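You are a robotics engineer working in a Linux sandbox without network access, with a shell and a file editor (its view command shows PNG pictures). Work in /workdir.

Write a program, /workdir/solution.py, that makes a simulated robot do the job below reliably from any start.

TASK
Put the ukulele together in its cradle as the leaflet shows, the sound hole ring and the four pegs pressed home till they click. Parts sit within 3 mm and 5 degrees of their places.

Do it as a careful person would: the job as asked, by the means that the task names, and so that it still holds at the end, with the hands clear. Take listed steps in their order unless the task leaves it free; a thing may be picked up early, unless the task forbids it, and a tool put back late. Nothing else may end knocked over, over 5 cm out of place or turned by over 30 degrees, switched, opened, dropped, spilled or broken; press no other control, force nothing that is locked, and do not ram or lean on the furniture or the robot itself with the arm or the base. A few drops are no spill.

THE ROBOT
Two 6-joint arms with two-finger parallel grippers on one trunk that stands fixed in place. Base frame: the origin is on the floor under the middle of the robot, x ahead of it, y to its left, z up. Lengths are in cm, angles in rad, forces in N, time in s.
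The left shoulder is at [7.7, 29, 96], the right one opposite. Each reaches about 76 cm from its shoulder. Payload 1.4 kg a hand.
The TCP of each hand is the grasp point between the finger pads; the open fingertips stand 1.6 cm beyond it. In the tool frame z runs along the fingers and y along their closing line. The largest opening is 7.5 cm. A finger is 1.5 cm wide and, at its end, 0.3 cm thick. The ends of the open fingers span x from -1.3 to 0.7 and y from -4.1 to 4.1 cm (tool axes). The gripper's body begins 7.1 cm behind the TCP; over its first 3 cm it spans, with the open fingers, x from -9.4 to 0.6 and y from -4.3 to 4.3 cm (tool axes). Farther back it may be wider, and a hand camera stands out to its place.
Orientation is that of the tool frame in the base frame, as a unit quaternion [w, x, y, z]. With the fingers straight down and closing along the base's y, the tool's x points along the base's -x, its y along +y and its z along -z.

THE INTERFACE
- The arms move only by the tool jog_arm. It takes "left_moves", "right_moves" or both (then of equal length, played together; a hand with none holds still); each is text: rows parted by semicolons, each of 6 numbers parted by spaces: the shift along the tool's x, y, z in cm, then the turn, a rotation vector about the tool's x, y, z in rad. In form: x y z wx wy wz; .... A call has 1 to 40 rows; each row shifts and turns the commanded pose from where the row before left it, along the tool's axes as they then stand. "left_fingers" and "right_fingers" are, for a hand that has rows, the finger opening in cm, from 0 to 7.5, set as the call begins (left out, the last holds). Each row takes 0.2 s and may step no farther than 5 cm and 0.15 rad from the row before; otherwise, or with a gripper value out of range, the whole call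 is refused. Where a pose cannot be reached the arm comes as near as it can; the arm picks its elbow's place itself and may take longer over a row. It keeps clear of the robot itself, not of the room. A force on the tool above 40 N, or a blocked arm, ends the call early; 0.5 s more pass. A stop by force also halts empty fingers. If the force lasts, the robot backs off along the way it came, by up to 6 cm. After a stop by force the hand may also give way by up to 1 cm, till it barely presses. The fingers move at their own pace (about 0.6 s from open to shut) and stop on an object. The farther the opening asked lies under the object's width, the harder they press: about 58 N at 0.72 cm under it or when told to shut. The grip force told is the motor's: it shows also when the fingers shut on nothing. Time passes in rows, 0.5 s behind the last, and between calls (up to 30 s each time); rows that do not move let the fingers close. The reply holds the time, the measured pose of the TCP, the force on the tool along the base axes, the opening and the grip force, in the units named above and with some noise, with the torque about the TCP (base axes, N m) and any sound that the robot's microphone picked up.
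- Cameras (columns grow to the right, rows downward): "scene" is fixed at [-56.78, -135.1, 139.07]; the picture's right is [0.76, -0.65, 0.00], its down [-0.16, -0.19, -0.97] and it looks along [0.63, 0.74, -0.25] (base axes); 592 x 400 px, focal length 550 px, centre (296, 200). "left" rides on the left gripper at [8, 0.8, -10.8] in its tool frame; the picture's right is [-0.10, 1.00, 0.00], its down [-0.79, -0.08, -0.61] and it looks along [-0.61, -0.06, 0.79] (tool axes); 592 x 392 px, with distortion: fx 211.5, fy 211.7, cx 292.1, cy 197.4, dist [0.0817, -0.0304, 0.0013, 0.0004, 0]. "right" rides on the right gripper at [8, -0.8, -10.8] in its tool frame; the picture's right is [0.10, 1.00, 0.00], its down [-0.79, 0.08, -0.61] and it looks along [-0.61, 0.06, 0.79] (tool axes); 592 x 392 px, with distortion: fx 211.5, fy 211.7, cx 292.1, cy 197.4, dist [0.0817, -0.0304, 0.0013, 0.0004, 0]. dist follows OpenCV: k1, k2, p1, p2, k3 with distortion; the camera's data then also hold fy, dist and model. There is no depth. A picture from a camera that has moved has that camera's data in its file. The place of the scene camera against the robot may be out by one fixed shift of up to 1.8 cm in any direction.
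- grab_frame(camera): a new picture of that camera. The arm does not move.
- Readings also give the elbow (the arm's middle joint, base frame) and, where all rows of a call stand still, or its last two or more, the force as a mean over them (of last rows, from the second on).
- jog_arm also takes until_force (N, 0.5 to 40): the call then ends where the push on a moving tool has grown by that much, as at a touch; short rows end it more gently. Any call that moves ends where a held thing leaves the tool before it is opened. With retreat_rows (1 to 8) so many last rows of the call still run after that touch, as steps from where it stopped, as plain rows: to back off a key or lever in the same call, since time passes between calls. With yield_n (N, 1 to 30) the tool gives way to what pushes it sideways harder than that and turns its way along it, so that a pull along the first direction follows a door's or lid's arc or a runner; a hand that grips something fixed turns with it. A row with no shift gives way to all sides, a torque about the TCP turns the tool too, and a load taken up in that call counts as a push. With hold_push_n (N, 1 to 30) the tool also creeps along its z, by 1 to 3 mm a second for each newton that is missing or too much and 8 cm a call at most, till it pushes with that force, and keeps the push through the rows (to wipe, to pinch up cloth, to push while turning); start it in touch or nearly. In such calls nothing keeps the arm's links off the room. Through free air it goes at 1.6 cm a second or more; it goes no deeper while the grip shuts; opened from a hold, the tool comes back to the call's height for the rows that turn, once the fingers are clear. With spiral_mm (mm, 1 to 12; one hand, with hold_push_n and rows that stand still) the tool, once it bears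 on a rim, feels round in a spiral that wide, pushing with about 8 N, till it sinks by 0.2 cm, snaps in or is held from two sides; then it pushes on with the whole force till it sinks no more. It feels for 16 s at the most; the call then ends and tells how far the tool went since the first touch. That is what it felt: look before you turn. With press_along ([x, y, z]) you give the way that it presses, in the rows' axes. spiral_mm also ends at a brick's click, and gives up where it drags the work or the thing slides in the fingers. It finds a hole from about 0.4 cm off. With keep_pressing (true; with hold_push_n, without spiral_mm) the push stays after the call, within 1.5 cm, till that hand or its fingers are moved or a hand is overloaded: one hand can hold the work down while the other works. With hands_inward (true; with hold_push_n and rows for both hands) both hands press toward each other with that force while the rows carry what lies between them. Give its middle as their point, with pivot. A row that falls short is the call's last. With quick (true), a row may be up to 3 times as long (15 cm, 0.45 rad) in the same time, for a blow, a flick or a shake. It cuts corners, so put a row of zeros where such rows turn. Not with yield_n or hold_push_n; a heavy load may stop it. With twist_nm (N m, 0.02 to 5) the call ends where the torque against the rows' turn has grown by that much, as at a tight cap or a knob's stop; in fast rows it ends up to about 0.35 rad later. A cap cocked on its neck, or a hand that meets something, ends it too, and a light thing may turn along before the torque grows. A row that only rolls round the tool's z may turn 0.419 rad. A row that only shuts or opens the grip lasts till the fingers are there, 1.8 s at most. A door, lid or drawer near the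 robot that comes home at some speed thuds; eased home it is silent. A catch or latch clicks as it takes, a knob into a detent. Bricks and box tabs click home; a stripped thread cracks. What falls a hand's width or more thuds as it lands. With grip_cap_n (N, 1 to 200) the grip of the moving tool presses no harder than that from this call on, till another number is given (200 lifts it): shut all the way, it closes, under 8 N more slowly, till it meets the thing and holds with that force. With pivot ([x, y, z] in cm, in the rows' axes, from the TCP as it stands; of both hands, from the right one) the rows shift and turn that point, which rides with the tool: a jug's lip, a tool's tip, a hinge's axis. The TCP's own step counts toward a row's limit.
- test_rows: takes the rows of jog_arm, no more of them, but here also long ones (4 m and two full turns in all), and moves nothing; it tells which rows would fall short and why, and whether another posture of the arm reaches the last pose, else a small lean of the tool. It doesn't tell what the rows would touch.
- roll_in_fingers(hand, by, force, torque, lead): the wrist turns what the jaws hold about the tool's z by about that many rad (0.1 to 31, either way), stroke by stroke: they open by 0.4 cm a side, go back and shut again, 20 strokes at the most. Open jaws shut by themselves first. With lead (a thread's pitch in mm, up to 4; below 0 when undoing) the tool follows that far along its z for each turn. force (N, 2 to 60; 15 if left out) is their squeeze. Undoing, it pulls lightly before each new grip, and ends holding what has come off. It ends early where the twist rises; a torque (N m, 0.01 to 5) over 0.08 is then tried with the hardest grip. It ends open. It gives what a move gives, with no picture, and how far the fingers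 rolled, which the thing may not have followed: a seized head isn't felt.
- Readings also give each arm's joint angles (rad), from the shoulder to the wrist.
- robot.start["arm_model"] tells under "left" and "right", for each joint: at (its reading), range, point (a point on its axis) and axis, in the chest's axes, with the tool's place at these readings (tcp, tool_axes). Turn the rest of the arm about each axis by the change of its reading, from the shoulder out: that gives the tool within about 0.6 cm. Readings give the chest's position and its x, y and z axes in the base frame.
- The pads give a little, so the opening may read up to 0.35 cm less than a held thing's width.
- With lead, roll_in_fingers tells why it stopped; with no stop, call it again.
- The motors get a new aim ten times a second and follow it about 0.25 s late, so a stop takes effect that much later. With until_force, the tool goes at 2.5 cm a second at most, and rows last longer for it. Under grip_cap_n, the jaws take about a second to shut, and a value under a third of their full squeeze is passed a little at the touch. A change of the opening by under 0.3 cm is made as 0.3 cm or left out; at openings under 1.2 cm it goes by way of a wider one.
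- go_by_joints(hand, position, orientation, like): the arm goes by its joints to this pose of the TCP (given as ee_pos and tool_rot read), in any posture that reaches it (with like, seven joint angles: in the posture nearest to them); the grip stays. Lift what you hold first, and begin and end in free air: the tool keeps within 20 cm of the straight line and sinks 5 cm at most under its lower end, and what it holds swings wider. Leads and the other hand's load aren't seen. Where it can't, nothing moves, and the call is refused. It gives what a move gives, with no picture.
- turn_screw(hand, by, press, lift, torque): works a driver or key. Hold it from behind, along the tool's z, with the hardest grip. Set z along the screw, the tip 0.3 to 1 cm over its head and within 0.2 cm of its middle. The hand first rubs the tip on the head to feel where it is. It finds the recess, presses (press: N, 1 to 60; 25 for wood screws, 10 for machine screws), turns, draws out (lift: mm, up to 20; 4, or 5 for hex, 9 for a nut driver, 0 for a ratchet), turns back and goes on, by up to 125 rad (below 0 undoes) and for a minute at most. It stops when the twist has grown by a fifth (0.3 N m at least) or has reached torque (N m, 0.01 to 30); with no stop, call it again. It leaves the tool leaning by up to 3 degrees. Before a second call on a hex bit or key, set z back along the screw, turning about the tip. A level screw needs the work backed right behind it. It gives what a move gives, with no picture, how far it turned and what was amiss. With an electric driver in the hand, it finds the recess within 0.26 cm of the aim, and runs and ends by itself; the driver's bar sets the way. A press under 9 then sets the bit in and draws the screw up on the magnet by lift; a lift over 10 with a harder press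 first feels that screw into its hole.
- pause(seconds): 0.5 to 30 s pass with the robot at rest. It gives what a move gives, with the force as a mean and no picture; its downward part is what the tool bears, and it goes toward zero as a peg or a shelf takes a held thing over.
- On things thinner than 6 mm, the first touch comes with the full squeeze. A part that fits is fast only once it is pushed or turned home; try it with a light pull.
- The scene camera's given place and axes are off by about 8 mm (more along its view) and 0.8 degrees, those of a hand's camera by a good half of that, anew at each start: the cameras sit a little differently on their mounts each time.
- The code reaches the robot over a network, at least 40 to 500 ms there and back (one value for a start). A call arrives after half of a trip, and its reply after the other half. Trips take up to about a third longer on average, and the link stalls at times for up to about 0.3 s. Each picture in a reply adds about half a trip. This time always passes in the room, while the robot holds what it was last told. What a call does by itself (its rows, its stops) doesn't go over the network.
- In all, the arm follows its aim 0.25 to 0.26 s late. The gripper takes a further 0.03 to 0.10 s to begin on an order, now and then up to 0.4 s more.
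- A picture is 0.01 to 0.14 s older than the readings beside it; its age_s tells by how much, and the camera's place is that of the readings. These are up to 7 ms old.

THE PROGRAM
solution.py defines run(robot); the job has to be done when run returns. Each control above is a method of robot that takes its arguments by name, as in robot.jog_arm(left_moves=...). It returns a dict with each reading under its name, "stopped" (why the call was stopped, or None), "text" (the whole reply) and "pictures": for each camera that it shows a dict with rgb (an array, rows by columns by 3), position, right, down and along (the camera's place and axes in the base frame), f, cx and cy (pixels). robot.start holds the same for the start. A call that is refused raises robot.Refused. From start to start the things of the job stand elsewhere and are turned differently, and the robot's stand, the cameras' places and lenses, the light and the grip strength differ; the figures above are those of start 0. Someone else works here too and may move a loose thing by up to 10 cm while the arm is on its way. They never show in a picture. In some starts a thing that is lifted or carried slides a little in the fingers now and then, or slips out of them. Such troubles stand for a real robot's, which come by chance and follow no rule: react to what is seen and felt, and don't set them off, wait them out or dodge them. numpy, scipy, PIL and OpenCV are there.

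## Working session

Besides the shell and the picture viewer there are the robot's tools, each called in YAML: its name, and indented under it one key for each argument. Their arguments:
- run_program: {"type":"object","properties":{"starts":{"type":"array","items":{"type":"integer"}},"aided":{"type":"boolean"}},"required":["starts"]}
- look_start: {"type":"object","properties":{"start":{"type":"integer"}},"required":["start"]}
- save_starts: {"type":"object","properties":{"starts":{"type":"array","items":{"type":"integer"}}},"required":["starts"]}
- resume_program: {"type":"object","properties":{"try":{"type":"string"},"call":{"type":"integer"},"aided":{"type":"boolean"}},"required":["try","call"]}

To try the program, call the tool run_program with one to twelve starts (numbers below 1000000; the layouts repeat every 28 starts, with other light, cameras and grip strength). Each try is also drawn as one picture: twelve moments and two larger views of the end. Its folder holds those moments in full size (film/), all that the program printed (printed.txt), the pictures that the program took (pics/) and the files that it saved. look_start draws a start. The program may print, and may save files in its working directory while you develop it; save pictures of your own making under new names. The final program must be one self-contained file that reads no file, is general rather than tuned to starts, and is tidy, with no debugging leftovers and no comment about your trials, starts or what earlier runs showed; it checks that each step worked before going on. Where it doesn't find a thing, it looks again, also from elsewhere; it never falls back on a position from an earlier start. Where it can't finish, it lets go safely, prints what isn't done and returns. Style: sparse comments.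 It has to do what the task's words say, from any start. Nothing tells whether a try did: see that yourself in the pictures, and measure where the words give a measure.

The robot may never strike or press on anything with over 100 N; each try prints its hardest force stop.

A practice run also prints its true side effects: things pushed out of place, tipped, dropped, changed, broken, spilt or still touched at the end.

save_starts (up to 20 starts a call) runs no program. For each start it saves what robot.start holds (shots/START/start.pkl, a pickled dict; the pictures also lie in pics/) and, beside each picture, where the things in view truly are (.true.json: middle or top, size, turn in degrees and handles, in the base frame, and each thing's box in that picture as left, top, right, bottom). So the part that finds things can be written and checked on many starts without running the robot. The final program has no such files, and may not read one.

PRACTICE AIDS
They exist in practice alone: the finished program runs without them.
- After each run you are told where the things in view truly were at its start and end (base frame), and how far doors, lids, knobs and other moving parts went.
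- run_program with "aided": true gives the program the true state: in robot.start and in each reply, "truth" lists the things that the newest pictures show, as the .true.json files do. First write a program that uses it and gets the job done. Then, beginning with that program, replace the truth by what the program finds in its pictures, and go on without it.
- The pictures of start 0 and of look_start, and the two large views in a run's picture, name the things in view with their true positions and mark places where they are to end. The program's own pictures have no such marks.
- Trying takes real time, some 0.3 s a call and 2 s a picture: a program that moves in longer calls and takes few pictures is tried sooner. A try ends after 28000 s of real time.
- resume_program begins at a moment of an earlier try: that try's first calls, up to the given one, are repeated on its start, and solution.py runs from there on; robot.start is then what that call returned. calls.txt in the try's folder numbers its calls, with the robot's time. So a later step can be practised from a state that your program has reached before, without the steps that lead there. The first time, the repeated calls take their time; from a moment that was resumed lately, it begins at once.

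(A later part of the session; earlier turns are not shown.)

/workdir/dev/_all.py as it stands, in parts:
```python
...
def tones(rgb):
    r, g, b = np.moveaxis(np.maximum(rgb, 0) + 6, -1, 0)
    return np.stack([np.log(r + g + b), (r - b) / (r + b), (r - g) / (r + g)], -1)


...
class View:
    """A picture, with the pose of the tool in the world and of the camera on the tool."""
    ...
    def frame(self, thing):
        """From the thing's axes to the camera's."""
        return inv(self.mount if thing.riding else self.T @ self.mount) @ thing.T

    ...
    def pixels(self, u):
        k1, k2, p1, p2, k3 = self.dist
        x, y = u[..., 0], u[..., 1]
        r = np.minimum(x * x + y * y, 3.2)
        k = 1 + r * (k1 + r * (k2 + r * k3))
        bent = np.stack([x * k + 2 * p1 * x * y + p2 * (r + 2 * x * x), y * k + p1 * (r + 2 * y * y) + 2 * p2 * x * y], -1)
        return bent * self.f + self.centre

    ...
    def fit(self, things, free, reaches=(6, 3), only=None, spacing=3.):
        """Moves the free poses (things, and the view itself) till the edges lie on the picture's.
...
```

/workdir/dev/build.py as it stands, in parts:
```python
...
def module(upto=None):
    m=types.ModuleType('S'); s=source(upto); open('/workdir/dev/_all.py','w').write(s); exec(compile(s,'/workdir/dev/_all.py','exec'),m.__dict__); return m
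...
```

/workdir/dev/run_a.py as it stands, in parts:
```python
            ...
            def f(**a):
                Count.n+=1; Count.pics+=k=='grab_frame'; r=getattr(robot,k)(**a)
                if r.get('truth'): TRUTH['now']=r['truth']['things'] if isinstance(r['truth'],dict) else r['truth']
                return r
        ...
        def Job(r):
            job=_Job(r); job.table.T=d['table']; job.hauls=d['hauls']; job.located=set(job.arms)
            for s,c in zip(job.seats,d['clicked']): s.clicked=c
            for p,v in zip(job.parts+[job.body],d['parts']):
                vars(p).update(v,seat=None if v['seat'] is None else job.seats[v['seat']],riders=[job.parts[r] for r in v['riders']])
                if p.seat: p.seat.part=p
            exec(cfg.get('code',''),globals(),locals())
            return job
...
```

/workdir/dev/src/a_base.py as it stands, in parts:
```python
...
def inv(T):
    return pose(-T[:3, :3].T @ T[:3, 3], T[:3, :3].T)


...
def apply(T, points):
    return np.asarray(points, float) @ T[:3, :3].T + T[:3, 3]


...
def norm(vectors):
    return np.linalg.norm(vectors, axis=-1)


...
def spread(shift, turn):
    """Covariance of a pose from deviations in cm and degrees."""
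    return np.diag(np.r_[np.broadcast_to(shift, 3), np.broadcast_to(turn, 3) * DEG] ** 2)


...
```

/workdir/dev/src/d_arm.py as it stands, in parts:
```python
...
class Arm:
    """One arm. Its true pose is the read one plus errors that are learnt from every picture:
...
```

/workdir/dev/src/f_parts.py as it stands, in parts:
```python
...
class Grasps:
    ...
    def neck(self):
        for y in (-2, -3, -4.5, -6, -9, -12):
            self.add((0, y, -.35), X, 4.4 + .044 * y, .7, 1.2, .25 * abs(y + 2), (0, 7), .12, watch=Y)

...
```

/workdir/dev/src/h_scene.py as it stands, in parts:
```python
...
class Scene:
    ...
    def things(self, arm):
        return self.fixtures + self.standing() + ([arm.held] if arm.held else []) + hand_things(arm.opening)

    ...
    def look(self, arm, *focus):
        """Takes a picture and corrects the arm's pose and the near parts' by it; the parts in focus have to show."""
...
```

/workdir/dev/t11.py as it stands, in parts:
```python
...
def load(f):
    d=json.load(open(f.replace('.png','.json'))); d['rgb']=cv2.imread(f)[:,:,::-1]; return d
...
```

```bash
cd /workdir/dev; sed 's/  */ /g; s/\[ /[/g; s/, /,/g' ../runs/036_start13/log.txt | awk '/^CHECKPOINT 9/{f=1} f' | sed -n 14,75p | cut -c1-150; echo; sed 's/  */ /g; s/\[ /[/g; s/, /,/g' ../runs/036_start14/log.txt | awk '/^CHECKPOINT 11/{f=1} f' | sed -n 14,42p | cut -c1-170
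```

```text
gripped peg 1.90 1.80 [0.05 0.04 0.01 -0.22 -0.01 -0.52]
look right 0.82 562 [0.06 0.05 0.01 0.09 0.24 0.13] neck 0.98 25 peg 0.76 47 peg 0.95 77 peg 0.90 65 peg 0.96 70
 held [0.02 -0.05 0.03 -0.02 -0.03 -0.38] [-6.86 -47.92 4.47] [-0.28 -0.03] T[41.1,-25.0,79.3] y0.0 t90 T[47.8,-3.2,78.7] y-91.0 t0
 snap 85
travel right (np.int64(4),0,0) [-10.73 -32.85 6.01]
look right 0.78 702 [0.03 -0.26 0.08 0.26 0.31 -0.45] body 0.77 93 neck 0.71 132 peg 0.87 49 peg 0.84 63 peg 0.84 55
 held [0.01 -0.02 0.03 0.00 -0.19 -0.16] [-7.68 -33.18 4.56] [0.01 -0.50] T[40.4,-10.2,79.4] y-90.0 t90 T[47.8,-3.2,78.7] y-91.0 t0
 snap 86
look right 0.78 720 [0.00 -0.03 -0.00 0.09 0.11 0.08] body 0.73 98 neck 0.71 146 peg 0.87 49 peg 0.82 67 peg 0.82 60
 held [0.01 0.00 0.04 0.03 -0.23 -0.02] [-6.58 -32.82 4.65] [-0.30 0.02] T[41.5,-9.8,79.4] y-90.0 t90 T[47.8,-3.2,78.7] y-91.0 t0
 snap 87
poke [0.00 0.00 -0.00] T[41.5,-9.9,79.5] y-91.0 t89 T[47.8,-3.2,78.7] y-91.0 t0
 adv 3.92 0 [-0.00 -0.01 0.01] [-0.07 -0.03 0.03] T[41.5,-9.9,79.5] y-91.0 t89 T[47.8,-3.2,78.7] y-91.0 t0
 adv 3.68 0.35 [0.00 0.04 0.21] [-0.04 -0.02 0.08] T[41.8,-9.8,79.8] y-91.0 t89 T[47.9,-3.2,78.7] y-90.0 t0
 adv 3.48 0.35 [0.00 0.02 0.10] [0.10 0.17 -0.41] T[42.0,-9.8,79.7] y-90.0 t89 T[48.0,-3.2,78.7] y-90.0 t0
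 adv 3.06 0.35 [0.00 0.04 -0.11] [0.05 0.29 0.03] T[42.4,-9.8,79.5] y-90.0 t89 T[48.3,-3.2,78.7] y-89.0 t0
 adv 2.89 0.35 [-0.00 -0.05 -0.10] [0.04 0.22 -0.02] T[42.6,-9.9,79.5] y-90.0 t89 T[48.4,-3.2,78.7] y-88.0 t0
 adv 2.85 0.35 [-0.00 -0.04 -0.09] [0.24 0.56 -0.16] T[42.6,-9.9,79.5] y-90.0 t89 T[48.4,-3.2,78.7] y-88.0 t0
 adv 2.71 0.70 [-0.00 -0.05 -0.12] [-0.02 0.63 -0.21] T[42.7,-9.9,79.5] y-90.0 t89 T[48.5,-3.2,78.7] y-88.0 t0
 adv 2.69 0.35 [-0.00 -0.07 -0.15] [0.11 0.84 -0.22] T[42.7,-9.9,79.5] y-90.0 t88 T[48.5,-3.2,78.7] y-88.0 t0
 adv 2.68 0.70 [-0.00 -0.07 -0.15] [0.21 1.02 -0.18] T[42.7,-9.9,79.5] y-90.0 t88 T[48.5,-3.2,78.7] y-88.0 t0
look right 0.77 775 [-0.01 0.01 -0.01 0.08 0.00 0.01] body 0.69 98 neck 0.69 154 peg 0.93 49 peg 0.88 50 peg 0.88 67 peg 0.88 58
 held [0.00 0.03 0.02 0.03 -0.16 0.18] [-5.50 -32.63 4.83] [-1.74 -0.12] T[42.6,-9.6,79.6] y-90.0 t88 T[48.5,-3.2,78.7] y-88.0 t0
 snap 88
poked 4.61 [-4.60 0.40 -0.06 0.02 1.04 -1.67] T[42.6,-9.6,79.6] y-90.0 t88 T[48.5,-3.2,78.7] y-88.0 t0
insert peg 0 4.61 [4.61 -0.25 0.00] T[42.6,-9.6,79.6] y-90.0 t88 T[48.5,-3.2,78.7] y-88.0 t0
look right 0.79 773 [0.01 0.01 -0.02 -0.05 0.01 -0.09] body 0.72 101 neck 0.74 149 peg 0.95 49 peg 0.86 53 peg 0.80 68 peg 0.87 60
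 held [-0.00 0.01 0.04 0.04 -0.36 0.13] [-5.69 -32.91 4.71] [-0.27 0.04] T[42.4,-9.9,79.5] y-88.0 t89 T[48.5,-3.2,78.7] y-88.0 t0
 snap 89
poke [-0.00 -0.00 -0.02] T[42.4,-10.1,79.5] y-88.0 t88 T[48.5,-3.2,78.7] y-88.0 t0
 adv 3.98 0 [-0.00 -0.09 0.01] [0.19 0.39 -0.06] T[42.4,-10.1,79.5] y-88.0 t88 T[48.5,-3.2,78.7] y-88.0 t0
 adv 3.72 0.35 [0.00 0.06 0.07] [-0.03 -0.10 -0.13] T[42.7,-9.9,79.6] y-88.0 t89 T[48.5,-3.2,78.7] y-88.0 t0
 adv 3.71 0.35 [-0.00 -0.05 0.04] [-0.02 0.34 -0.22] T[42.7,-10.0,79.6] y-88.0 t88 T[48.5,-3.2,78.7] y-88.0 t0
 adv 3.69 0.70 [-0.00 -0.10 -0.16] [0.44 1.17 -0.27] T[42.7,-10.0,79.4] y-88.0 t87 T[48.5,-3.2,78.7] y-88.0 t0
look right 0.79 772 [0.02 0.02 0.02 -0.03 0.15 0.12] body 0.77 99 neck 0.73 152 peg 0.94 48 peg 0.86 56 peg 0.83 70 peg 0.85 59
 held [0.00 0.00 -0.00 0.04 0.05 0.01] [-5.51 -33.10 4.62] [-2.53 -0.56] T[42.6,-10.1,79.4] y-88.0 t87 T[48.5,-3.2,78.7] y-88.0 t0
 snap 90
poked 4.65 [-4.65 0.07 -0.31 -0.50 2.00 0.30] T[42.6,-10.1,79.4] y-88.0 t87 T[48.5,-3.2,78.7] y-88.0 t0
insert peg 1 4.65 [4.65 0.09 0.26] T[42.6,-10.1,79.4] y-88.0 t87 T[48.5,-3.2,78.7] y-88.0 t0
look right 0.80 768 [-0.01 0.00 -0.04 -0.07 -0.06 -0.13] body 0.75 103 neck 0.74 149 peg 0.85 49 peg 0.95 51 peg 0.86 69 peg 0.83 59
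 held [-0.00 -0.01 0.04 0.05 -0.34 -0.03] [-5.61 -32.92 4.90] [0.29 -0.09] T[42.5,-9.9,79.6] y-88.0 t90 T[48.5,-3.2,78.7] y-88.0 t0
 snap 91
poke [0.00 0.00 0.01] T[42.5,-10.0,79.5] y-88.0 t88 T[48.5,-3.2,78.7] y-88.0 t0
 adv 3.95 0 [0.00 0.00 0.03] [-0.09 -0.03 0.17] T[42.5,-10.0,79.5] y-88.0 t88 T[48.5,-3.2,78.7] y-88.0 t0
 adv 3.74 0.35 [0.00 0.04 0.10] [-0.01 -0.10 -0.10] T[42.7,-9.9,79.6] y-88.0 t88 T[48.5,-3.2,78.7] y-88.0 t0
 adv 3.74 0.35 [-0.00 -0.10 -0.21] [0.18 0.80 0.03] T[42.7,-10.0,79.3] y-88.0 t87 T[48.5,-3.2,78.7] y-88.0 t0
 adv 3.71 0.70 [-0.00 -0.14 -0.20] [0.11 0.88 -0.09] T[42.7,-10.1,79.3] y-88.0 t87 T[48.5,-3.2,78.7] y-88.0 t0
look right 0.76 765 [-0.01 0.02 0.02 0.09 -0.05 0.02] body 0.78 93 neck 0.70 132 peg 0.98 47 peg 0.95 53 peg 0.84 70 peg 0.81 58
 held [0.00 -0.01 0.03 0.04 -0.23 -0.05] [-5.77 -33.23 4.39] [-2.38 -0.31] T[42.3,-10.2,79.1] y-88.0 t87 T[48.5,-3.2,78.7] y-88.0 t0
 snap 92
poked 4.90 [-4.90 -0.04 -0.54 -0.26 1.58 0.06] T[42.3,-10.2,79.1] y-88.0 t87 T[48.5,-3.2,78.7] y-88.0 t0
insert peg 2 4.90 [4.90 0.22 0.47] T[42.3,-10.2,79.1] y-88.0 t87 T[48.5,-3.2,78.7] y-88.0 t0
look right 0.79 772 [0.03 -0.05 0.04 -0.01 0.14 0.05] body 0.70 101 neck 0.76 147 peg 0.94 49 peg 0.89 55 peg 0.85 72 peg 0.87 60
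 held [-0.00 0.01 -0.02 0.03 0.14 0.08] [-5.66 -33.03 4.69] [-0.97 0.05] T[42.5,-10.0,79.4] y-88.0 t88 T[48.5,-3.2,78.7] y-88.0 t0
 snap 93
poke [-0.00 -0.04 -0.01] T[42.5,-10.0,79.5] y-88.0 t88 T[48.5,-3.2,78.7] y-88.0 t0
 adv 3.98 0 [-0.00 -0.01 -0.03] [0.03 -0.01 -0.12] T[42.5,-10.0,79.5] y-88.0 t88 T[48.5,-3.2,78.7] y-88.0 t0
 adv 3.92 0.35 [-0.00 -0.02 -0.15] [0.09 0.36 -0.22] T[42.5,-10.0,79.4] y-88.0 t88 T[48.5,-3.2,78.7] y-88.0 t0
 adv 3.72 0.70 [-0.00 -0.17 -0.16] [0.15 0.54 -0.25] T[42.7,-10.1,79.4] y-88.0 t88 T[48.5,-3.2,78.7] y-88.0 t0
 adv 3.70 0.35 [-0.00 -0.19 -0.24] [0.35 0.90 -0.16] T[42.7,-10.1,79.4] y-88.0 t87 T[48.5,-3.2,78.7] y-88.0 t0
 adv 3.67 0.70 [-0.00 -0.17 -0.21] [0.37 0.93 -0.16] T[42.7,-10.1,79.4] y-88.0 t87 T[48.5,-3.2,78.7] y-88.0 t0
look right 0.76 773 [-0.04 0.05 -0.06 -0.02 -0.15 0.08] body 0.69 96 neck 0.72 145 peg 0.95 47 peg 0.90 55 peg 0.84 69 peg 0.85 58

 adv -0.09 0.30 [0.07 -0.03 0.01] [-0.17 0.02 0.20] T[52.8,-8.9,78.7] y-91.0 t0
gripped peg 1.90 1.78 [-0.19 0.06 -0.04 0.00 -0.29 0.26]
look right 0.81 504 [0.07 0.02 0.10 0.16 -0.01 -0.03] neck 0.19 31 peg 0.80 74 peg 0.93 103
 held [-0.02 0.01 0.14 0.00 -0.93 -0.09] [1.84 -47.95 4.08] [0.78 0.23] T[51.0,-15.7,79.6] y-91.0 t90 T[52.8,-8.9,78.7] y-91.0 t0
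 snap 80
travel right (np.int64(4),3,3) [10.59 -34.64 6.04]
look right 0.79 479 [0.24 -0.02 -0.18 -0.52 0.44 -0.66] neck 0.74 283 peg 0.81 65 peg 0.87 61
 held [-0.01 0.01 0.05 0.07 -0.23 0.01] [7.40 -34.95 4.07] [2.05 0.19] T[51.0,-15.7,79.6] y-91.0 t90 T[52.8,-8.9,78.7] y-91.0 t0
 snap 81
look right 0.78 483 [0.03 -0.04 -0.01 -0.07 0.04 -0.04] neck 0.73 264 peg 0.86 68 peg 0.91 79
 held [-0.01 -0.00 -0.03 0.02 0.40 -0.08] [7.10 -34.98 4.79] [0.76 -0.05] T[51.0,-15.7,79.6] y-91.0 t90 T[52.8,-8.9,78.7] y-91.0 t0
 snap 82
poke [0.00 0.00 0.00] T[51.0,-15.7,79.6] y-91.0 t90 T[52.8,-8.9,78.7] y-91.0 t0
 adv 4.11 0 [-0.00 0.04 0.02] [-0.07 -0.10 0.07] T[51.0,-15.7,79.6] y-91.0 t90 T[52.8,-8.9,78.7] y-91.0 t0
 adv 3.52 0.35 [0.01 -0.14 -0.74] [0.30 0.99 -0.04] T[51.0,-15.7,79.6] y-91.0 t90 T[52.8,-8.9,78.7] y-91.0 t0
 adv 3.02 0.35 [0.01 -0.19 -0.41] [0.35 0.90 -0.07] T[50.5,-15.6,79.7] y-93.0 t91 T[52.5,-8.9,78.8] y-93.0 t1
 adv 2.70 0.35 [0.01 -0.20 -0.22] [0.30 -0.31 0.02] T[50.0,-19.8,80.0] y-93.0 t91 T[52.3,-8.9,78.9] y-93.0 t1
 adv 2.61 0.35 [0.00 -0.11 -0.12] [0.28 -0.28 0.18] T[49.9,-19.8,80.1] y-93.0 t91 T[52.2,-8.9,79.0] y-94.0 t1
 adv 2.44 0.70 [0.01 -0.13 -0.06] [0.31 -0.56 0.14] T[49.7,-19.8,80.1] y-94.0 t91 T[52.1,-8.9,79.0] y-94.0 t1
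 adv 2.23 0.35 [0.00 -0.11 0.03] [0.22 -0.34 0.08] T[49.5,-19.7,80.2] y-94.0 t91 T[52.0,-8.9,79.1] y-94.0 t2
 adv 1.81 0.35 [0.00 -0.09 0.03] [0.09 0.05 -0.17] T[49.1,-19.7,80.2] y-95.0 t91 T[51.7,-8.8,79.1] y-95.0 t2
 adv 1.51 0.35 [0.00 -0.06 0.06] [-0.04 -0.38 -0.05] T[48.8,-19.6,80.3] y-95.0 t91 T[51.5,-8.8,79.1] y-95.0 t2
 adv 1.47 0.35 [0.00 -0.05 0.07] [-0.07 -0.53 -0.06] T[48.7,-19.6,80.3] y-95.0 t91 T[51.4,-8.8,79.1] y-95.0 t2
 adv 1.44 0.70 [0.00 -0.04 0.12] [-0.17 -1.07 -0.03] T[48.7,-19.6,80.3] y-95.0 t91 T[51.4,-8.8,79.1] y-95.0 t2
look right 0.77 256 [-0.08 -0.09 -0.13 0.29 -0.41 0.18] neck 0.07 475 peg 0.49 59 peg 1.00 92
 held [-0.00 0.00 -0.02 -0.01 0.24 0.01] [4.63 -35.36 4.34] [-0.37 0.72] T[48.9,-19.7,80.1] y-95.0 t90 T[51.5,-8.8,79.0] y-95.0 t1
 refit peg 0.71 1.08 0.99
 snap 83
poked 2.44 [-2.41 0.27 1.30 0.02 -18.23 -0.14] T[48.9,-19.7,80.1] y-95.0 t90 T[51.5,-8.8,79.0] y-95.0 t1
```

```bash
cd /workdir/dev; python - <<'E'
import cv2,numpy as np
ims=[]
for n in (86,87,89):
    im=cv2.imread('../runs/036_start13/o%03d.jpg'%n); print(im.shape)
    ims.append(cv2.resize(im[200:520,440:760],None,fx=1.6,fy=1.6,interpolation=cv2.INTER_CUBIC))
cv2.imwrite('m.jpg',np.hstack(ims))
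E
cat src/c_vision.py
```

```text
(784, 1184, 3)
(784, 1184, 3)
(784, 1184, 3)
# ---------------------------------------------------------------- seeing

def tones(rgb):
    r, g, b = np.moveaxis(np.maximum(rgb, 0) + 6, -1, 0)
    return np.stack([np.log(r + g + b), (r - b) / (r + b), (r - g) / (r + g)], -1)


def unlikeness(rgb):
    """For each material, how little each pixel looks like it."""
    rgb = cv2.GaussianBlur(rgb, (0, 0), .6)
    blue = rgb[(tones(rgb)[..., 1] < -.08) & (rgb.sum(2) > 120)]
    gain = COLOURS[FELT] / np.median(blue, 0) if len(blue) > 3000 else 1
    seen, known = tones(rgb * gain).astype(np.float32), tones(.9 * COLOURS).astype(np.float32)
    width = np.float32([.3, .06, .035]) + np.float32([0, .25, .25]) * abs(known)
    width[FELT, 0], width[WOOD, 0], width[BONE, 0] = .5, .45, .2
    return np.array([np.minimum((((seen - k) / w) ** 2).sum(2), 9) for k, w in zip(known, width)])


class Thing:
    """A shape at a pose in the world or, while it rides with a hand, in that hand's tool frame."""

    def __init__(self, name, shape, T=None, riding=False, mute=False):
        self.name, self.shape, self.riding, self.mute = name, shape, riding, mute
        self.T = np.eye(4) if T is None else T
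        self.cov, self.riders = None, []

    def move_to(self, T):
        for rider in self.riders:
            rider.move_to(T @ inv(self.T) @ rider.T)
        self.T = T

    def group(self):
        return [self] + [thing for rider in self.riders for thing in rider.group()]


def hand_things(opening, riding=True):
    fingers = [Thing('finger', FINGERS[s], pose(s * opening / 2 * Y), riding, mute=riding) for s in (-1, 1)]
    return fingers + [Thing('palm', PALM, None, riding, mute=True)]


class View:
    """A picture, with the pose of the tool in the world and of the camera on the tool."""

    def __init__(self, picture, T, mount):
        self.rgb = picture['rgb'].astype(np.float32)
        self.f = np.array([picture['f'], picture.get('fy', picture['f'])])
        self.centre = np.array([picture['cx'], picture['cy']])
        self.dist = picture.get('dist', np.zeros(5))
        self.T, self.mount, self.cov, self.cost = T, mount, None, unlikeness(self.rgb)

    def move_to(self, T):
        self.T = T

    def frame(self, thing):
        """From the thing's axes to the camera's."""
        return inv(self.mount if thing.riding else self.T @ self.mount) @ thing.T

    def range_of(self, thing):
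        """Distance to the nearest point of a thing that is in the picture."""
        p = apply(self.frame(thing), thing.shape.points)
        return norm(p[(p[:, 2] > 1) & self.within(p[:, :2] / np.maximum(p[:, 2:], 1))]).min(initial=999)

    def pixels(self, u):
        k1, k2, p1, p2, k3 = self.dist
        x, y = u[..., 0], u[..., 1]
        r = np.minimum(x * x + y * y, 3.2)
        bent = np.stack([x * k + 2 * p1 * x * y + p2 * (r + 2 * x * x), y * k + p1 * (r + 2 * y * y) + 2 * p2 * x * y], -1)
        return bent * self.f + self.centre

    def within(self, u, margin=3):
        p = self.pixels(u)
        return ((p > margin) & (p < np.array(self.rgb.shape[1::-1]) - 1 - margin)).all(-1)

    def colours(self, u):
        return cv2.remap(self.rgb, self.pixels(u).astype(np.float32), None, cv2.INTER_CUBIC, borderMode=cv2.BORDER_REPLICATE)

    def cast(self, things, u):
        """Depth, thing number, material and expected colour along rays of the camera."""
        rays = np.c_[u, np.ones(len(u))]
        depth, owner = np.full(len(u), np.inf), np.full(len(u), -1)
        material, upward = np.full(len(u), ROOM), np.ones(len(u))
        up = (self.T @ self.mount)[2, :3]
        for k, thing in enumerate(things):
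            F = self.frame(thing)
            d, face = thing.shape.cast(inv(F)[:3, 3], rays @ F[:3, :3])
            hit = d < depth
            depth[hit], owner[hit], material[hit] = d[hit], k, thing.shape.materials[face[hit]]
            upward[hit] = thing.shape.normals[face[hit]] @ F[:3, :3].T @ up
        return depth, owner, material, COLOURS[material] * (.56 + .44 * np.maximum(upward, -.3))[:, None]

    def outline(self, things, spacing=3., only=None, fine=True):
        """Points on the edges that should show, with the step in colour expected across each."""
        found = []
        for k, thing in enumerate(things):
            if thing.mute or (only is not None and thing not in only):
                continue
            F, edges = self.frame(thing), thing.shape.edges
            facing = (edges[:, 2:] * (inv(F)[:3, 3] - edges[:, :1])).sum(2) > 0
            index = np.flatnonzero(np.where(thing.shape.sharp, facing.any(1), facing[:, 0] != facing[:, 1])[:None if fine else thing.shape.bold])
            a, b = apply(F, edges[index, 0]), apply(F, edges[index, 1])
            pieces = np.ceil(norm(b - a) / 2).astype(int)
            e = np.repeat(np.arange(len(a)), pieces)
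            start = (np.arange(len(e)) - np.repeat(np.cumsum(pieces) - pieces, pieces)) / pieces[e]
            p = a[e] + start[:, None] * (b - a)[e]
            q = p + (b - a)[e] / pieces[e, None]
            length = norm(p[:, :2] / np.maximum(p[:, 2:], 1) - q[:, :2] / np.maximum(q[:, 2:], 1)) * self.f[0]
            length *= (np.minimum(p[:, 2], q[:, 2]) > 2) & (norm(p[:, :2] + q[:, :2]) < 1.9 * (p[:, 2] + q[:, 2]))
            total = np.r_[0, np.cumsum(length)]
            at = np.arange(spacing / 2, total[-1], spacing * (2 if norm(thing.shape.high - thing.shape.low) > 60 else 1))
            i = np.searchsorted(total, at) - 1
            share = start[i] + (at - total[i]) / length[i] / pieces[e[i]]
            e = e[i]
            found.append(np.c_[np.full(len(e), k), index[e], share, a[e] + share[:, None] * (b - a)[e], (b - a)[e]])
        found = np.concatenate(found) if found else np.zeros((0, 9))
        found = found[self.within(found[:, 3:5] / found[:, 5:6])]
        owner, point, along = found[:, 0].astype(int), found[:, 3:6], found[:, 6:]
        u = point[:, :2] / point[:, 2:]
        across = unit((along[:, :2] - u * along[:, 2:])[:, ::-1] * (1, -1))
        offset = across * .15 / self.f[0]
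        depth, hit, material, colour = (v.reshape(2, len(u), *v.shape[1:]) for v in self.cast(things, np.r_[u - offset, u + offset]))
        change, ahead = colour[1] - colour[0], point[:, 2] - depth
        keep = (ahead.max(0) < .02 * point[:, 2]) & ((hit == owner) & (ahead > -.04 * point[:, 2])).any(0) & (norm(change) > 24)
        trust = np.where(material[0] == material[1], .4, 1.) * np.where((material == ROOM).any(0), .4, 1.)
        return dict(owner=owner[keep], edge=found[keep, 1].astype(int), share=found[keep, 2], point=point[keep], u=u[keep],
                    across=across[keep], change=change[keep], trust=trust[keep])

    def profiles(self, line, reach):
        """How well the picture shows the expected step, at half pixels across each edge point."""
        s = np.arange(-reach - 1, reach + 1.25, .5)
        u = line['u'][:, None] + s[:, None] * line['across'][:, None] / self.f[0]
        side = line['across'][:, None, ::-1] * (1, -1) * .8 / self.f[0]
        colour = (self.colours(u - side) + self.colours(u) + self.colours(u + side)) / 3
        slope = (colour[:, 4:] - colour[:, :-4]) / 2
        size = norm(line['change'])[:, None]
        alike = np.maximum((slope * line['change'][:, None]).sum(2) / size, 0)
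        return s[2:-2], alike / size * 6 * (alike / (norm(slope) + 1e-6)) ** 2 * self.within(u[:, 2:-2], 1)

    def matches(self, line, reach):
        """Offsets and strengths of the likeliest places of each edge point."""
        s, response = self.profiles(line, reach)
        before, here, after = response[:, :-2], response[:, 1:-1], response[:, 2:]
        peak = (here > before) & (here >= after) & (here > .15)
        place = s[1:-1] + .25 * (before - after) / np.minimum(before - 2 * here + after, -1e-6)
        best = np.argsort(-here * peak, 1)[:, :4]
        strength = np.minimum(np.take_along_axis(here * peak, best, 1), 1.2) ** 1.5
        return np.where(strength > 0, np.take_along_axis(place, best, 1), 0), strength

    def slopes(self, things, line, point, free):
        """Pixels across each edge point for a unit of each free pose's shift and turn."""
        u = point[:, :2] / point[:, 2:]
        g = np.c_[line['across'], -(line['across'] * u).sum(1)] * self.f[0] / point[:, 2:]
        riding = np.array([t.riding for t in things])[line['owner']]
        blocks = []
        for body in free:
            F = inv(self.mount) if body is self else self.frame(body)
            local = g @ F[:3, :3]
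            acts = -1. * ~riding if body is self else np.array([t in body.group() for t in things])[line['owner']]
            blocks.append(np.c_[local, np.cross(apply(inv(F), point), local)] * acts[:, None])
        return np.concatenate(blocks, 1)

    def fit(self, things, free, reaches=(6, 3), only=None, spacing=3.):
        """Moves the free poses (things, and the view itself) till the edges lie on the picture's.

        Returns for each thing the share of its edge points that the picture bears out, and their number.
        """
        prior = [body.T for body in free]
        firmness = np.zeros((6 * len(free), 6 * len(free)))
        for k, body in enumerate(free):
            firmness[6 * k:6 * k + 6, 6 * k:6 * k + 6] = np.linalg.inv(body.cov)
        for reach in reaches:
            line = self.outline(things, spacing * (1.6 if reach > 8 else 1), only, reach < 4)
            if len(line['u']) < 6:
                return {thing: (0., 0) for thing in things}
            place, strength = self.matches(line, reach)
            J = self.slopes(things, line, line['point'], free)
            off = np.concatenate([gap(T, body.T) for T, body in zip(prior, free)])
            d = np.zeros(len(off))
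            for width in np.r_[np.geomspace(reach / 2, max(reach / 8, .7), 6), max(reach / 8, .7)]:
                rest = place - (J @ d)[:, None]
                w = strength * np.exp(-.5 * (rest / width) ** 2)
                w *= line['trust'][:, None] / (w.sum(1, keepdims=True) + .25) / (1 + width ** 2 / 2)
                H = (J.T * w.sum(1)) @ J + firmness
                d = np.linalg.solve(H, J.T @ (w * place).sum(1) - firmness @ off)
            for k, body in enumerate(free):
                body.move_to(body.T @ step(d[6 * k:6 * k + 6]))
        cov = np.linalg.inv(H)
        for k, body in enumerate(free):
            body.cov = cov[6 * k:6 * k + 6, 6 * k:6 * k + 6]
        met = ((abs(place - (J @ d)[:, None]) < 1.2) & (strength > .12)).any(1) * line['trust']
        count = np.bincount(line['owner'], line['trust'], len(things))
        share = np.bincount(line['owner'], met, len(things)) / np.maximum(count, 1e-6)
        return dict(zip(things, zip(share, count)))
```

View /workdir/dev/m.jpg

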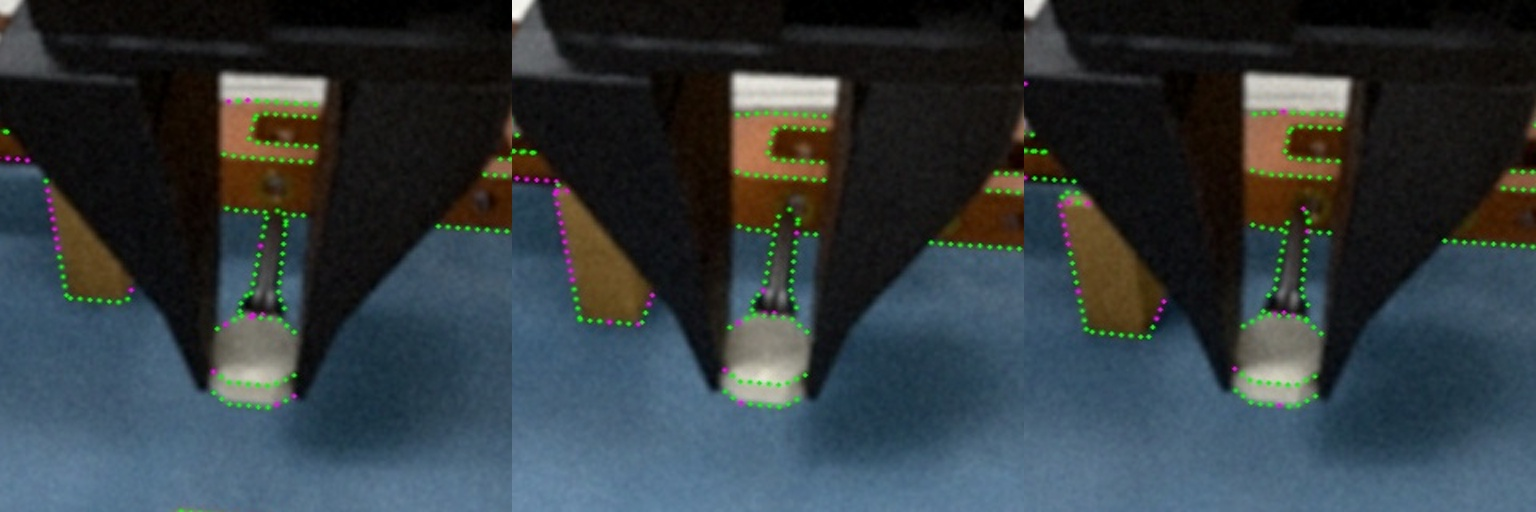

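```bash
cd /workdir/dev; ls ../runs/036_start13/pics | tail -5; sed -n 1,60p src/b_shapes.py; python - <<'E'
import pickle
D=pickle.load(open('../runs/036_start13/dumps.pkl','rb')); print(len(D), D[85]['snap'], D[86]['snap'])
E
cat t15.py | head -30; cat viz.py
```

```text
943_right.png
958_right.json
958_right.png
960_left.json
960_left.png
# ---------------------------------------------------------------- shapes

FELT, WOOD, ROSE, BONE, BLACK, MAPLE, CREAM, TABLE, BRASS, HAND, DARK, ROOM = range(12)
COLOURS = np.array([(77, 100, 118), (163, 93, 52), (76, 52, 42), (195, 190, 175), (38, 38, 40),
                    (157, 127, 82), (186, 166, 131), (134, 103, 77), (165, 120, 30), (58, 56, 53),
                    (36, 16, 5), (150, 140, 115)], float)


def area_vector(loop):
    return np.cross(loop, np.roll(loop, -1, -2)).sum(-2) / 2


def level(outline, z):
    return np.c_[outline, np.full(len(outline), z)]


def circle(radius, x=0., y=0., n=12):
    a = (np.arange(n) + .5) * 2 * np.pi / n
    return np.c_[np.cos(a), np.sin(a)] * radius * (1 + 3.3 / n ** 2) + (x, y)


def rectangle(x0, x1, y0, y1):
    return np.array([(x0, y0), (x1, y0), (x1, y1), (x0, y1)], float)


def mirrored(half):
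    half = np.array(half, float)
    return np.r_[half, half[::-1] * (-1, 1)]


def rounded(line):
    pairs = np.stack([.75 * line[:-1] + .25 * line[1:], .25 * line[:-1] + .75 * line[1:]], 1)
    return np.r_[line[:1], pairs.reshape(-1, 2)[1:-1], line[-1:]]


class Shape:
    """A solid as flat faces, with the edges between them."""

    def __init__(self):
        self.faces, self.edges, self.bold = [], [], None

    def loft(self, rings, material, bore=None):
        rings = np.array(rings, float)
        axis = unit(area_vector(rings[0]))
        if axis @ (rings[-1] - rings[0]).sum(0) < 0:
            rings, axis = rings[:, ::-1], -axis
        walls = [rings]
        if bore is not None:
            bore = np.array(bore, float)
            walls.append(bore[:, ::-1] if area_vector(bore[0]) @ axis > 0 else bore)
        self.faces.append(([w[0][::-1] for w in walls], -axis, material))
        self.faces.append(([w[-1] for w in walls], axis, material))
        for w in walls:
            ahead = np.roll(w, -1, 1)
            quads = np.stack([w[:-1], ahead[:-1], ahead[1:], w[1:]], 2)
            normals = unit(area_vector(quads))
            self.faces += [([q], n, material) for q, n in zip(quads.reshape(-1, 4, 3), normals.reshape(-1, 3))]
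            cap = np.broadcast_to(axis, normals[:1].shape)
            around = np.stack([w, ahead, np.r_[-cap, normals], np.r_[normals, cap]], 2)
            along = np.stack([w[:-1], w[1:], np.roll(normals, 1, 1), normals], 2)
144 83 84
from t8 import *
g=S.GRASPS['neck']; tilt=np.degrees(np.arcsin(abs(g.T[:,2,1]))); g.cost[tilt>8]=np.inf
g=S.GRASPS['peg']; g.cost[~g.final]=np.inf
def rebase(a,M):
    p=S.shoulder(a.side)+a.errors[:3]; a.errors[:3]+=S.apply(M,p)-p; a.errors[3]-=a.side*S.rotvec(M[:3,:3])[2]
xr,xl=map(float,sys.argv[1:3])
for st in map(int,sys.argv[3:]):
    arms,parts=world(st); dx=L[st]['off'][0]
    dr=max(dx-xr,0); dl=max(dx-xl,dr*5.5/53)
    phi=-(dr-dl)/47.5; B=S.pose((-dr,-27,0),S.rot(phi*S.Z))@S.pose((0,27,0)); M=S.inv(B)
    for a in arms: rebase(a,M)
    for p in parts:
        if S.apply(p.T,p.middle)[2]<0:
            p.T=M@p.T if p.name=='saddle' else S.moved(p.T,(10,0,.9))
    body=S.Thing('body',S.SHAPES['body']); seats=S.seats_of(body,parts[0],parts[4]); t0=time.time()
    parts[6:]=parts[6:][::-1]
    print('L%d'%st,(L[st]['off'][:2]-(58,13)).round().astype(int),end=' ')
    for p,seat in zip(parts,seats):
        sp=S.Space([(o.shape,o.T) for o in parts if o is not p]); print(p.name[:2]+':',end='')
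        for k in range(3):
            r=S.plan(arms,p,seat,sp,sp,lambda a:0); print(desc(p,r).replace(' t0',''),end='')
            if not np.isfinite(r.cost) or isinstance(r.target,tuple): break
            p.T=r.target; print('>',end='')
        p.T=seat.T; print('|',end='')
    print()
import numpy as np, cv2
def overlay(S,view,things,scale=3,box=None,flip=True,spacing=2.):
    line=view.outline(things,spacing); im=cv2.resize(view.rgb.astype(np.uint8),None,fx=scale,fy=scale,interpolation=cv2.INTER_CUBIC)[:,:,::-1].copy()
    if len(line['u']):
        place,st=view.matches(line,3); ok=((abs(place)<1.2)&(st>.12)).any(1)
        for p,o in zip((view.pixels(line['u'])+.5)*scale-.5,ok): cv2.circle(im,(int(p[0]*16),int(p[1]*16)),14,(0,255,0) if o else (255,0,255),-1,cv2.LINE_AA,4)
    if flip: im=im[::-1,::-1]
    if box: im=im[int(box[1]*scale):int(box[3]*scale),int(box[0]*scale):int(box[2]*scale)]
    return im.copy()
```

```bash
cd /workdir/dev; cat > rep.py <<'E'
"""offline replay of one picture of a run"""
import pickle,glob,json,os,sys,numpy as np,cv2,build,viz
from PIL import Image
S=build.module()
class R:
    def __init__(s,run):
        s.d='/workdir/runs/'+run; s.D=pickle.load(open(s.d+'/dumps.pkl','rb'))
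        s.pics=sorted([f for f in glob.glob(s.d+'/pics/*.png') if not os.path.basename(f).startswith('000')],key=lambda f:int(os.path.basename(f).split('_')[0]))
    def index(s,snap): return max(i for i,d in enumerate(s.D) if d['snap']==snap)
    def load(s,snap):
        i=s.index(snap); d=s.D[i]; f=s.pics[i]; p=json.load(open(f[:-4]+'.json')); p=dict(p.get('camera',p)) if isinstance(p.get('camera'),dict) else p
        p['rgb']=np.array(Image.open(f).convert('RGB'))
        if 'cx' not in p: print(p.keys())
        v=S.View(p,d['T'],d['mount']); v.cov=d['cov']; v.opening=d['opening']
        job=S.Job.__new__(S.Job); S.Arm.__init__=lambda a,r,n:vars(a).update(name=n,held=None,opening=d['opening'],mismatches=0); S.Job.__init__(job,None)
        job.table.T=d['table']; arm=job.arms[d['arm']=='right']
        for q,(T,cov,found,riding,flat,seat) in zip(job.parts+[job.body],d['parts']):
            q.T,q.cov,q.found,q.riding,q.flat=T,cov,found,riding,flat
            if seat is not None:
                q.seat=job.seats[seat]; q.seat.part=q
                if seat: q.seat.carrier.riders.append(q)
            if riding and norm3(q)<15 and (arm.held is None): arm.held=q
        job.picture=lambda a:v; arm.learn=lambda *a:None
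        S.snap=lambda *a:None
        return job,arm,v,d
def norm3(q): return np.linalg.norm(q.T[:3,3])
E
python - <<'E'
from rep import *
ims=[]
for run,n in (('036_start13',86),('036_start1',84),('036_start14',81),('036_start14',69)):
    r=R(run); print(len(r.D),len(r.pics))
    job,arm,v,d=r.load(n)
    seat=job.seats[6 if n!=81 else 8]; p=S.apply(v.frame(job.neck),S.apply(seat.local,(-4.38,0,0))); c=v.pixels(p[:2]/p[2]).astype(int)
    im=v.rgb.astype(np.uint8)[c[1]-25:c[1]+25,c[0]-22:c[0]+22][::-1,::-1,::-1]
    ims.append(cv2.resize(im,None,fx=8,fy=8,interpolation=cv2.INTER_CUBIC))
cv2.imwrite('m.jpg',np.hstack(ims))
E
```

```text
144 144
91 91
87 87
87 87
```

View /workdir/dev/m.jpg

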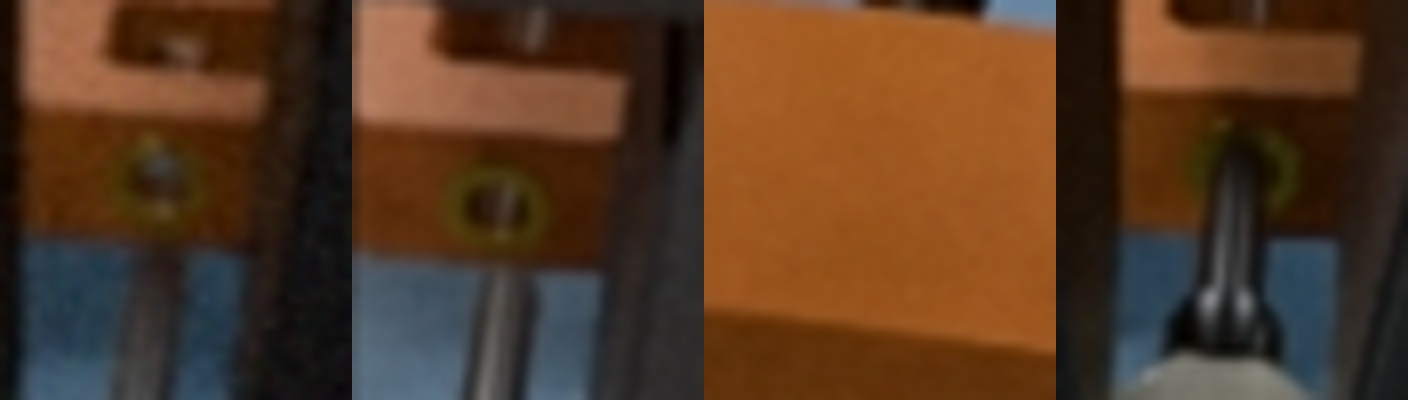

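```bash
cd /workdir/dev; for s in 1 12 13 14; do echo == $s; sed 's/  */ /g; s/\[ /[/g; s/, /,/g' ../runs/036_start$s/log.txt | awk '/^CHECKPOINT 9/{f=1} f' | grep '^travel right\|^ snap\|^poke \|^poked\|^gripped' | cut -c1-30 | sed 's/travel right.*/T/; s/poke .*/poke/; s/gripped.*/G/; s/ snap //; s/poked \([0-9.]*\).*/(\1)/' | tr '\n' ' '; echo; done
```

```text
== 1
T 81 82 G 83 T 84 85 poke 86 (2.88) 87 88 T 89 
== 12
T 57 58 G 59 T 60 61 poke 62 (2.87) 63 T 64 65 G 66 T 67 68 poke 69 (2.92) 70 T 71 72 G 73 T 74 75 G 76 T 77 78 G 79 T 80 81 poke 82 (1.55) 83 
== 13
T 83 84 G 85 T 86 87 poke 88 (4.61) 89 poke 90 (4.65) 91 poke 92 (4.90) 93 poke 94 (4.74) 95 poke 96 (4.61) 97 poke 98 (4.81) T 99 100 T 101 102 G 103 T 104 105 poke 106 (4.70) 107 poke 108 (4.72) 109 poke 110 (3.26) 111 T 112 113 G 114 T 115 116 poke 117 (2.86) 118 T 119 120 G 121 T 122 123 poke 124 (1.77) 125 126 127 128 129 T 130 131 G 132 T 133 134 G 135 T 136 137 poke 138 (2.83) 139 140 141 
== 14
T 64 65 G 66 T 67 68 poke 69 (2.76) 70 T 71 72 G 73 T 74 75 poke 76 (2.75) 77 T 78 79 G 80 T 81 82 poke 83 (2.44) 84 85 
```

```bash
cd /workdir/dev; cat > t17.py <<'E'
from rep import *
S.log=lambda *a:None
cases=[('036_start1',[(84,6),(85,6)]),('036_start12',[(60,6),(61,6),(67,7),(68,7),(80,8),(81,8)]),('036_start13',[(86,6),(87,6),(89,6),(104,6),(105,6),(115,7),(116,7),(122,8),(123,8),(136,9),(137,9)]),('036_start14',[(67,6),(68,6),(74,7),(75,7),(81,8),(82,8)])]
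ims=[]
for run,L in cases:
    r=R(run)
    for n,k in L:
        job,arm,v,d=r.load(n); neck=job.neck; seat=job.seats[k]; part=arm.held
        job.look(arm,part,neck)
        def rel():
            return S.apply(S.inv(seat.T),S.apply(v.T@part.T,(0,0,0)))
        def blob():
            p=S.apply(v.frame(neck),S.apply(seat.local,(-4.38,0,0))); c=v.pixels(p[:2]/p[2])
            t=S.tones(cv2.GaussianBlur(v.rgb,(0,0),.7))[...,2]; yy,xx=np.mgrid[:t.shape[0],:t.shape[1]]
            c0=c.copy()
            for _ in range(5):
                rr=np.hypot(xx-c[0],(yy-c[1])/.8); wood=np.median(t[(rr>8)&(rr<10)&(abs(yy-c[1])<5)]); w=np.clip(wood-t-.04,0,.1)*(rr<8)
                c=np.array([(w*xx).sum(),(w*yy).sum()])/w.sum()
            return (c-c0)*p[2]/v.f[0]
        a=rel(); b0=blob(); T0=neck.T
        neck.cov=S.spread((.1,.3,.1),(.1,.5,.1))
        res=v.fit(job.things(arm),[neck],(3,2,2),[neck],2)[neck]
        b=rel()
        print(run[4:],n,k,'tip',a.round(2),'local',b.round(2),'blob',b0.round(2) if k<8 else '',blob().round(2) if k<8 else '',np.round(res,2),np.sqrt(np.diag(neck.cov))[:3].round(3))
E
python t17.py
```

```text
Traceback (most recent call last):
  File "/workdir/dev/t17.py", line 9, in <module>
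    job.look(arm,part,neck)
    ~~~~~~~~^^^^^^^^^^^^^^^
  File "/workdir/dev/_all.py", line 1415, in look
    if arm.held: log('  held', gap(before[arm.held][0], arm.held.T) * (1, 1, 1, 57, 57, 57), apply(arm.T @ arm.held.T, arm.held.middle), np.arcsin((arm.T @ arm.held.T)[2, :2]) / DEG, truth(arm.held)) #DEV
                                                                                                   ^^^^^
  File "/workdir/dev/_all.py", line 646, in T
    return self.pose_at(self.q)
                        ^^^^^^
AttributeError: 'Arm' object has no attribute 'q'
```

```bash
cd /workdir/dev; sed -i 's/job.picture=lambda a:v; arm.learn=lambda \*a:None/job.picture=lambda a:v; arm.learn=lambda *a:None; S.Arm.T=property(lambda a:v.T)/' rep.py; python t17.py
```

```text
start1 84 6 tip [-5.81 -0.34  0.11] local [-5.79 -0.39  0.09] blob [-0.06 -0.13] [-0.12 -0.13] [  0.88 164.  ] [0.069 0.047 0.05 ]
start1 85 6 tip [-4.64  0.02  0.08] local [-4.61 -0.04  0.05] blob [-0.06 -0.2 ] [-0.12 -0.2 ] [  0.86 179.2 ] [0.051 0.036 0.041]
start12 60 6 tip [-5.87 -0.29  0.22] local [-5.91 -0.29  0.25] blob [-0.13 -0.07] [-0.12 -0.06] [  0.89 177.4 ] [0.054 0.035 0.038]
start12 61 6 tip [-4.68  0.07  0.07] local [-4.69  0.08  0.08] blob [-0.12 -0.13] [-0.1  -0.13] [  0.82 198.6 ] [0.05  0.033 0.038]
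start12 67 7 tip [-5.61 -0.28  0.32] local [-5.55 -0.32  0.27] blob [-0.02 -0.08] [-0.06 -0.08] [  0.79 187.8 ] [0.071 0.08  0.049]
start12 68 7 tip [-4.77 -0.05 -0.13] local [-4.71  0.02 -0.16] blob [-0.02 -0.09] [ 0.05 -0.07] [  0.81 192.  ] [0.067 0.062 0.049]
start12 80 8 tip [-5.51 -0.08 -0.01] local [-5.5  -0.09  0.01] blob   [  0.95 311.6 ] [0.024 0.01  0.037]
start12 81 8 tip [-4.71  0.08  0.05] local [-4.7   0.07  0.07] blob   [  0.94 435.6 ] [0.024 0.008 0.035]
start13 86 6 tip [-5.88 -0.28 -0.17] local [-5.92 -0.26 -0.16] blob [-0.07 -0.09] [-0.05 -0.09] [  0.71 197.2 ] [0.065 0.042 0.033]
start13 87 6 tip [-4.74  0.06 -0.11] local [-4.77  0.07 -0.09] blob [-0.12 -0.19] [-0.11 -0.19] [  0.71 223.8 ] [0.058 0.039 0.032]
start13 89 6 tip [-4.79  0.26 -0.07] local [-4.81  0.23 -0.06] blob [-0.08 -0.22] [-0.12 -0.22] [  0.77 218.8 ] [0.058 0.039 0.031]
start13 104 6 tip [-5.7   0.28  0.2 ] local [-5.76  0.25  0.23] blob [-0.05 -0.23] [-0.06 -0.24] [  0.72 205.8 ] [0.059 0.038 0.032]
start13 105 6 tip [-4.73  0.   -0.05] local [-4.8  -0.03 -0.01] blob [-0.03 -0.19] [-0.06 -0.19] [  0.73 219.2 ] [0.058 0.039 0.032]
start13 115 7 tip [-5.6  -0.19  0.05] local [-5.56 -0.14  0.03] blob [ 0.13 -0.14] [ 0.18 -0.12] [  0.8 153.6] [0.077 0.124 0.056]
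start13 116 7 tip [-4.68 -0.12 -0.18] local [-4.65 -0.02 -0.2 ] blob [ 0.11 -0.15] [ 0.21 -0.14] [  0.73 161.  ] [0.074 0.128 0.059]
start13 122 8 tip [-5.36  0.13  0.17] local [-5.36  0.13  0.18] blob   [  0.92 383.4 ] [0.027 0.009 0.035]
start13 123 8 tip [-4.96  0.01  0.1 ] local [-4.94  0.03  0.14] blob   [  0.86 427.4 ] [0.027 0.009 0.035]
start13 136 9 tip [-6.21 -0.06  0.36] local [-6.21 -0.03  0.38] blob   [  0.77 239.4 ] [0.024 0.012 0.035]
start13 137 9 tip [-4.9   0.02  0.06] local [-4.91  0.03  0.06] blob   [  0.92 353.4 ] [0.025 0.008 0.031]
start14 67 6 tip [-5.76 -0.49  0.14] local [-5.75 -0.51  0.13] blob [-0.13 -0.12] [-0.15 -0.11] [  0.69 212.2 ] [0.062 0.041 0.031]
start14 68 6 tip [-4.81 -0.13  0.01] local [-4.81 -0.15  0.01] blob [-0.1  -0.09] [-0.12 -0.08] [  0.67 231.2 ] [0.057 0.038 0.031]
start14 74 7 tip [-5.56 -0.01  0.09] local [-5.53  0.11  0.07] blob [ 0.07 -0.06] [ 0.18 -0.05] [  0.86 167.2 ] [0.077 0.121 0.054]
start14 75 7 tip [-4.7  -0.22 -0.21] local [-4.68 -0.19 -0.23] blob [ 0.05 -0.11] [ 0.08 -0.1 ] [  0.77 174.  ] [0.071 0.093 0.054]
start14 81 8 tip [-5.13  0.07 -0.48] local [-5.17  0.13 -0.55] blob   [  0.82 428.2 ] [0.026 0.008 0.035]
start14 82 8 tip [-4.85  0.08  0.11] local [-4.88  0.14  0.04] blob   [  0.81 398.4 ] [0.027 0.009 0.036]/workdir/dev/t17.py:18: RuntimeWarning: invalid value encountered in divide
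  c=np.array([(w*xx).sum(),(w*yy).sum()])/w.sum()
numpy/_core/fromnumeric.py:3860: RuntimeWarning: Mean of empty slice.
  return _methods._mean(a, axis=axis, dtype=dtype,
numpy/_core/_methods.py:144: RuntimeWarning: invalid value encountered in divide
  ret = ret.dtype.type(ret / rcount)
```

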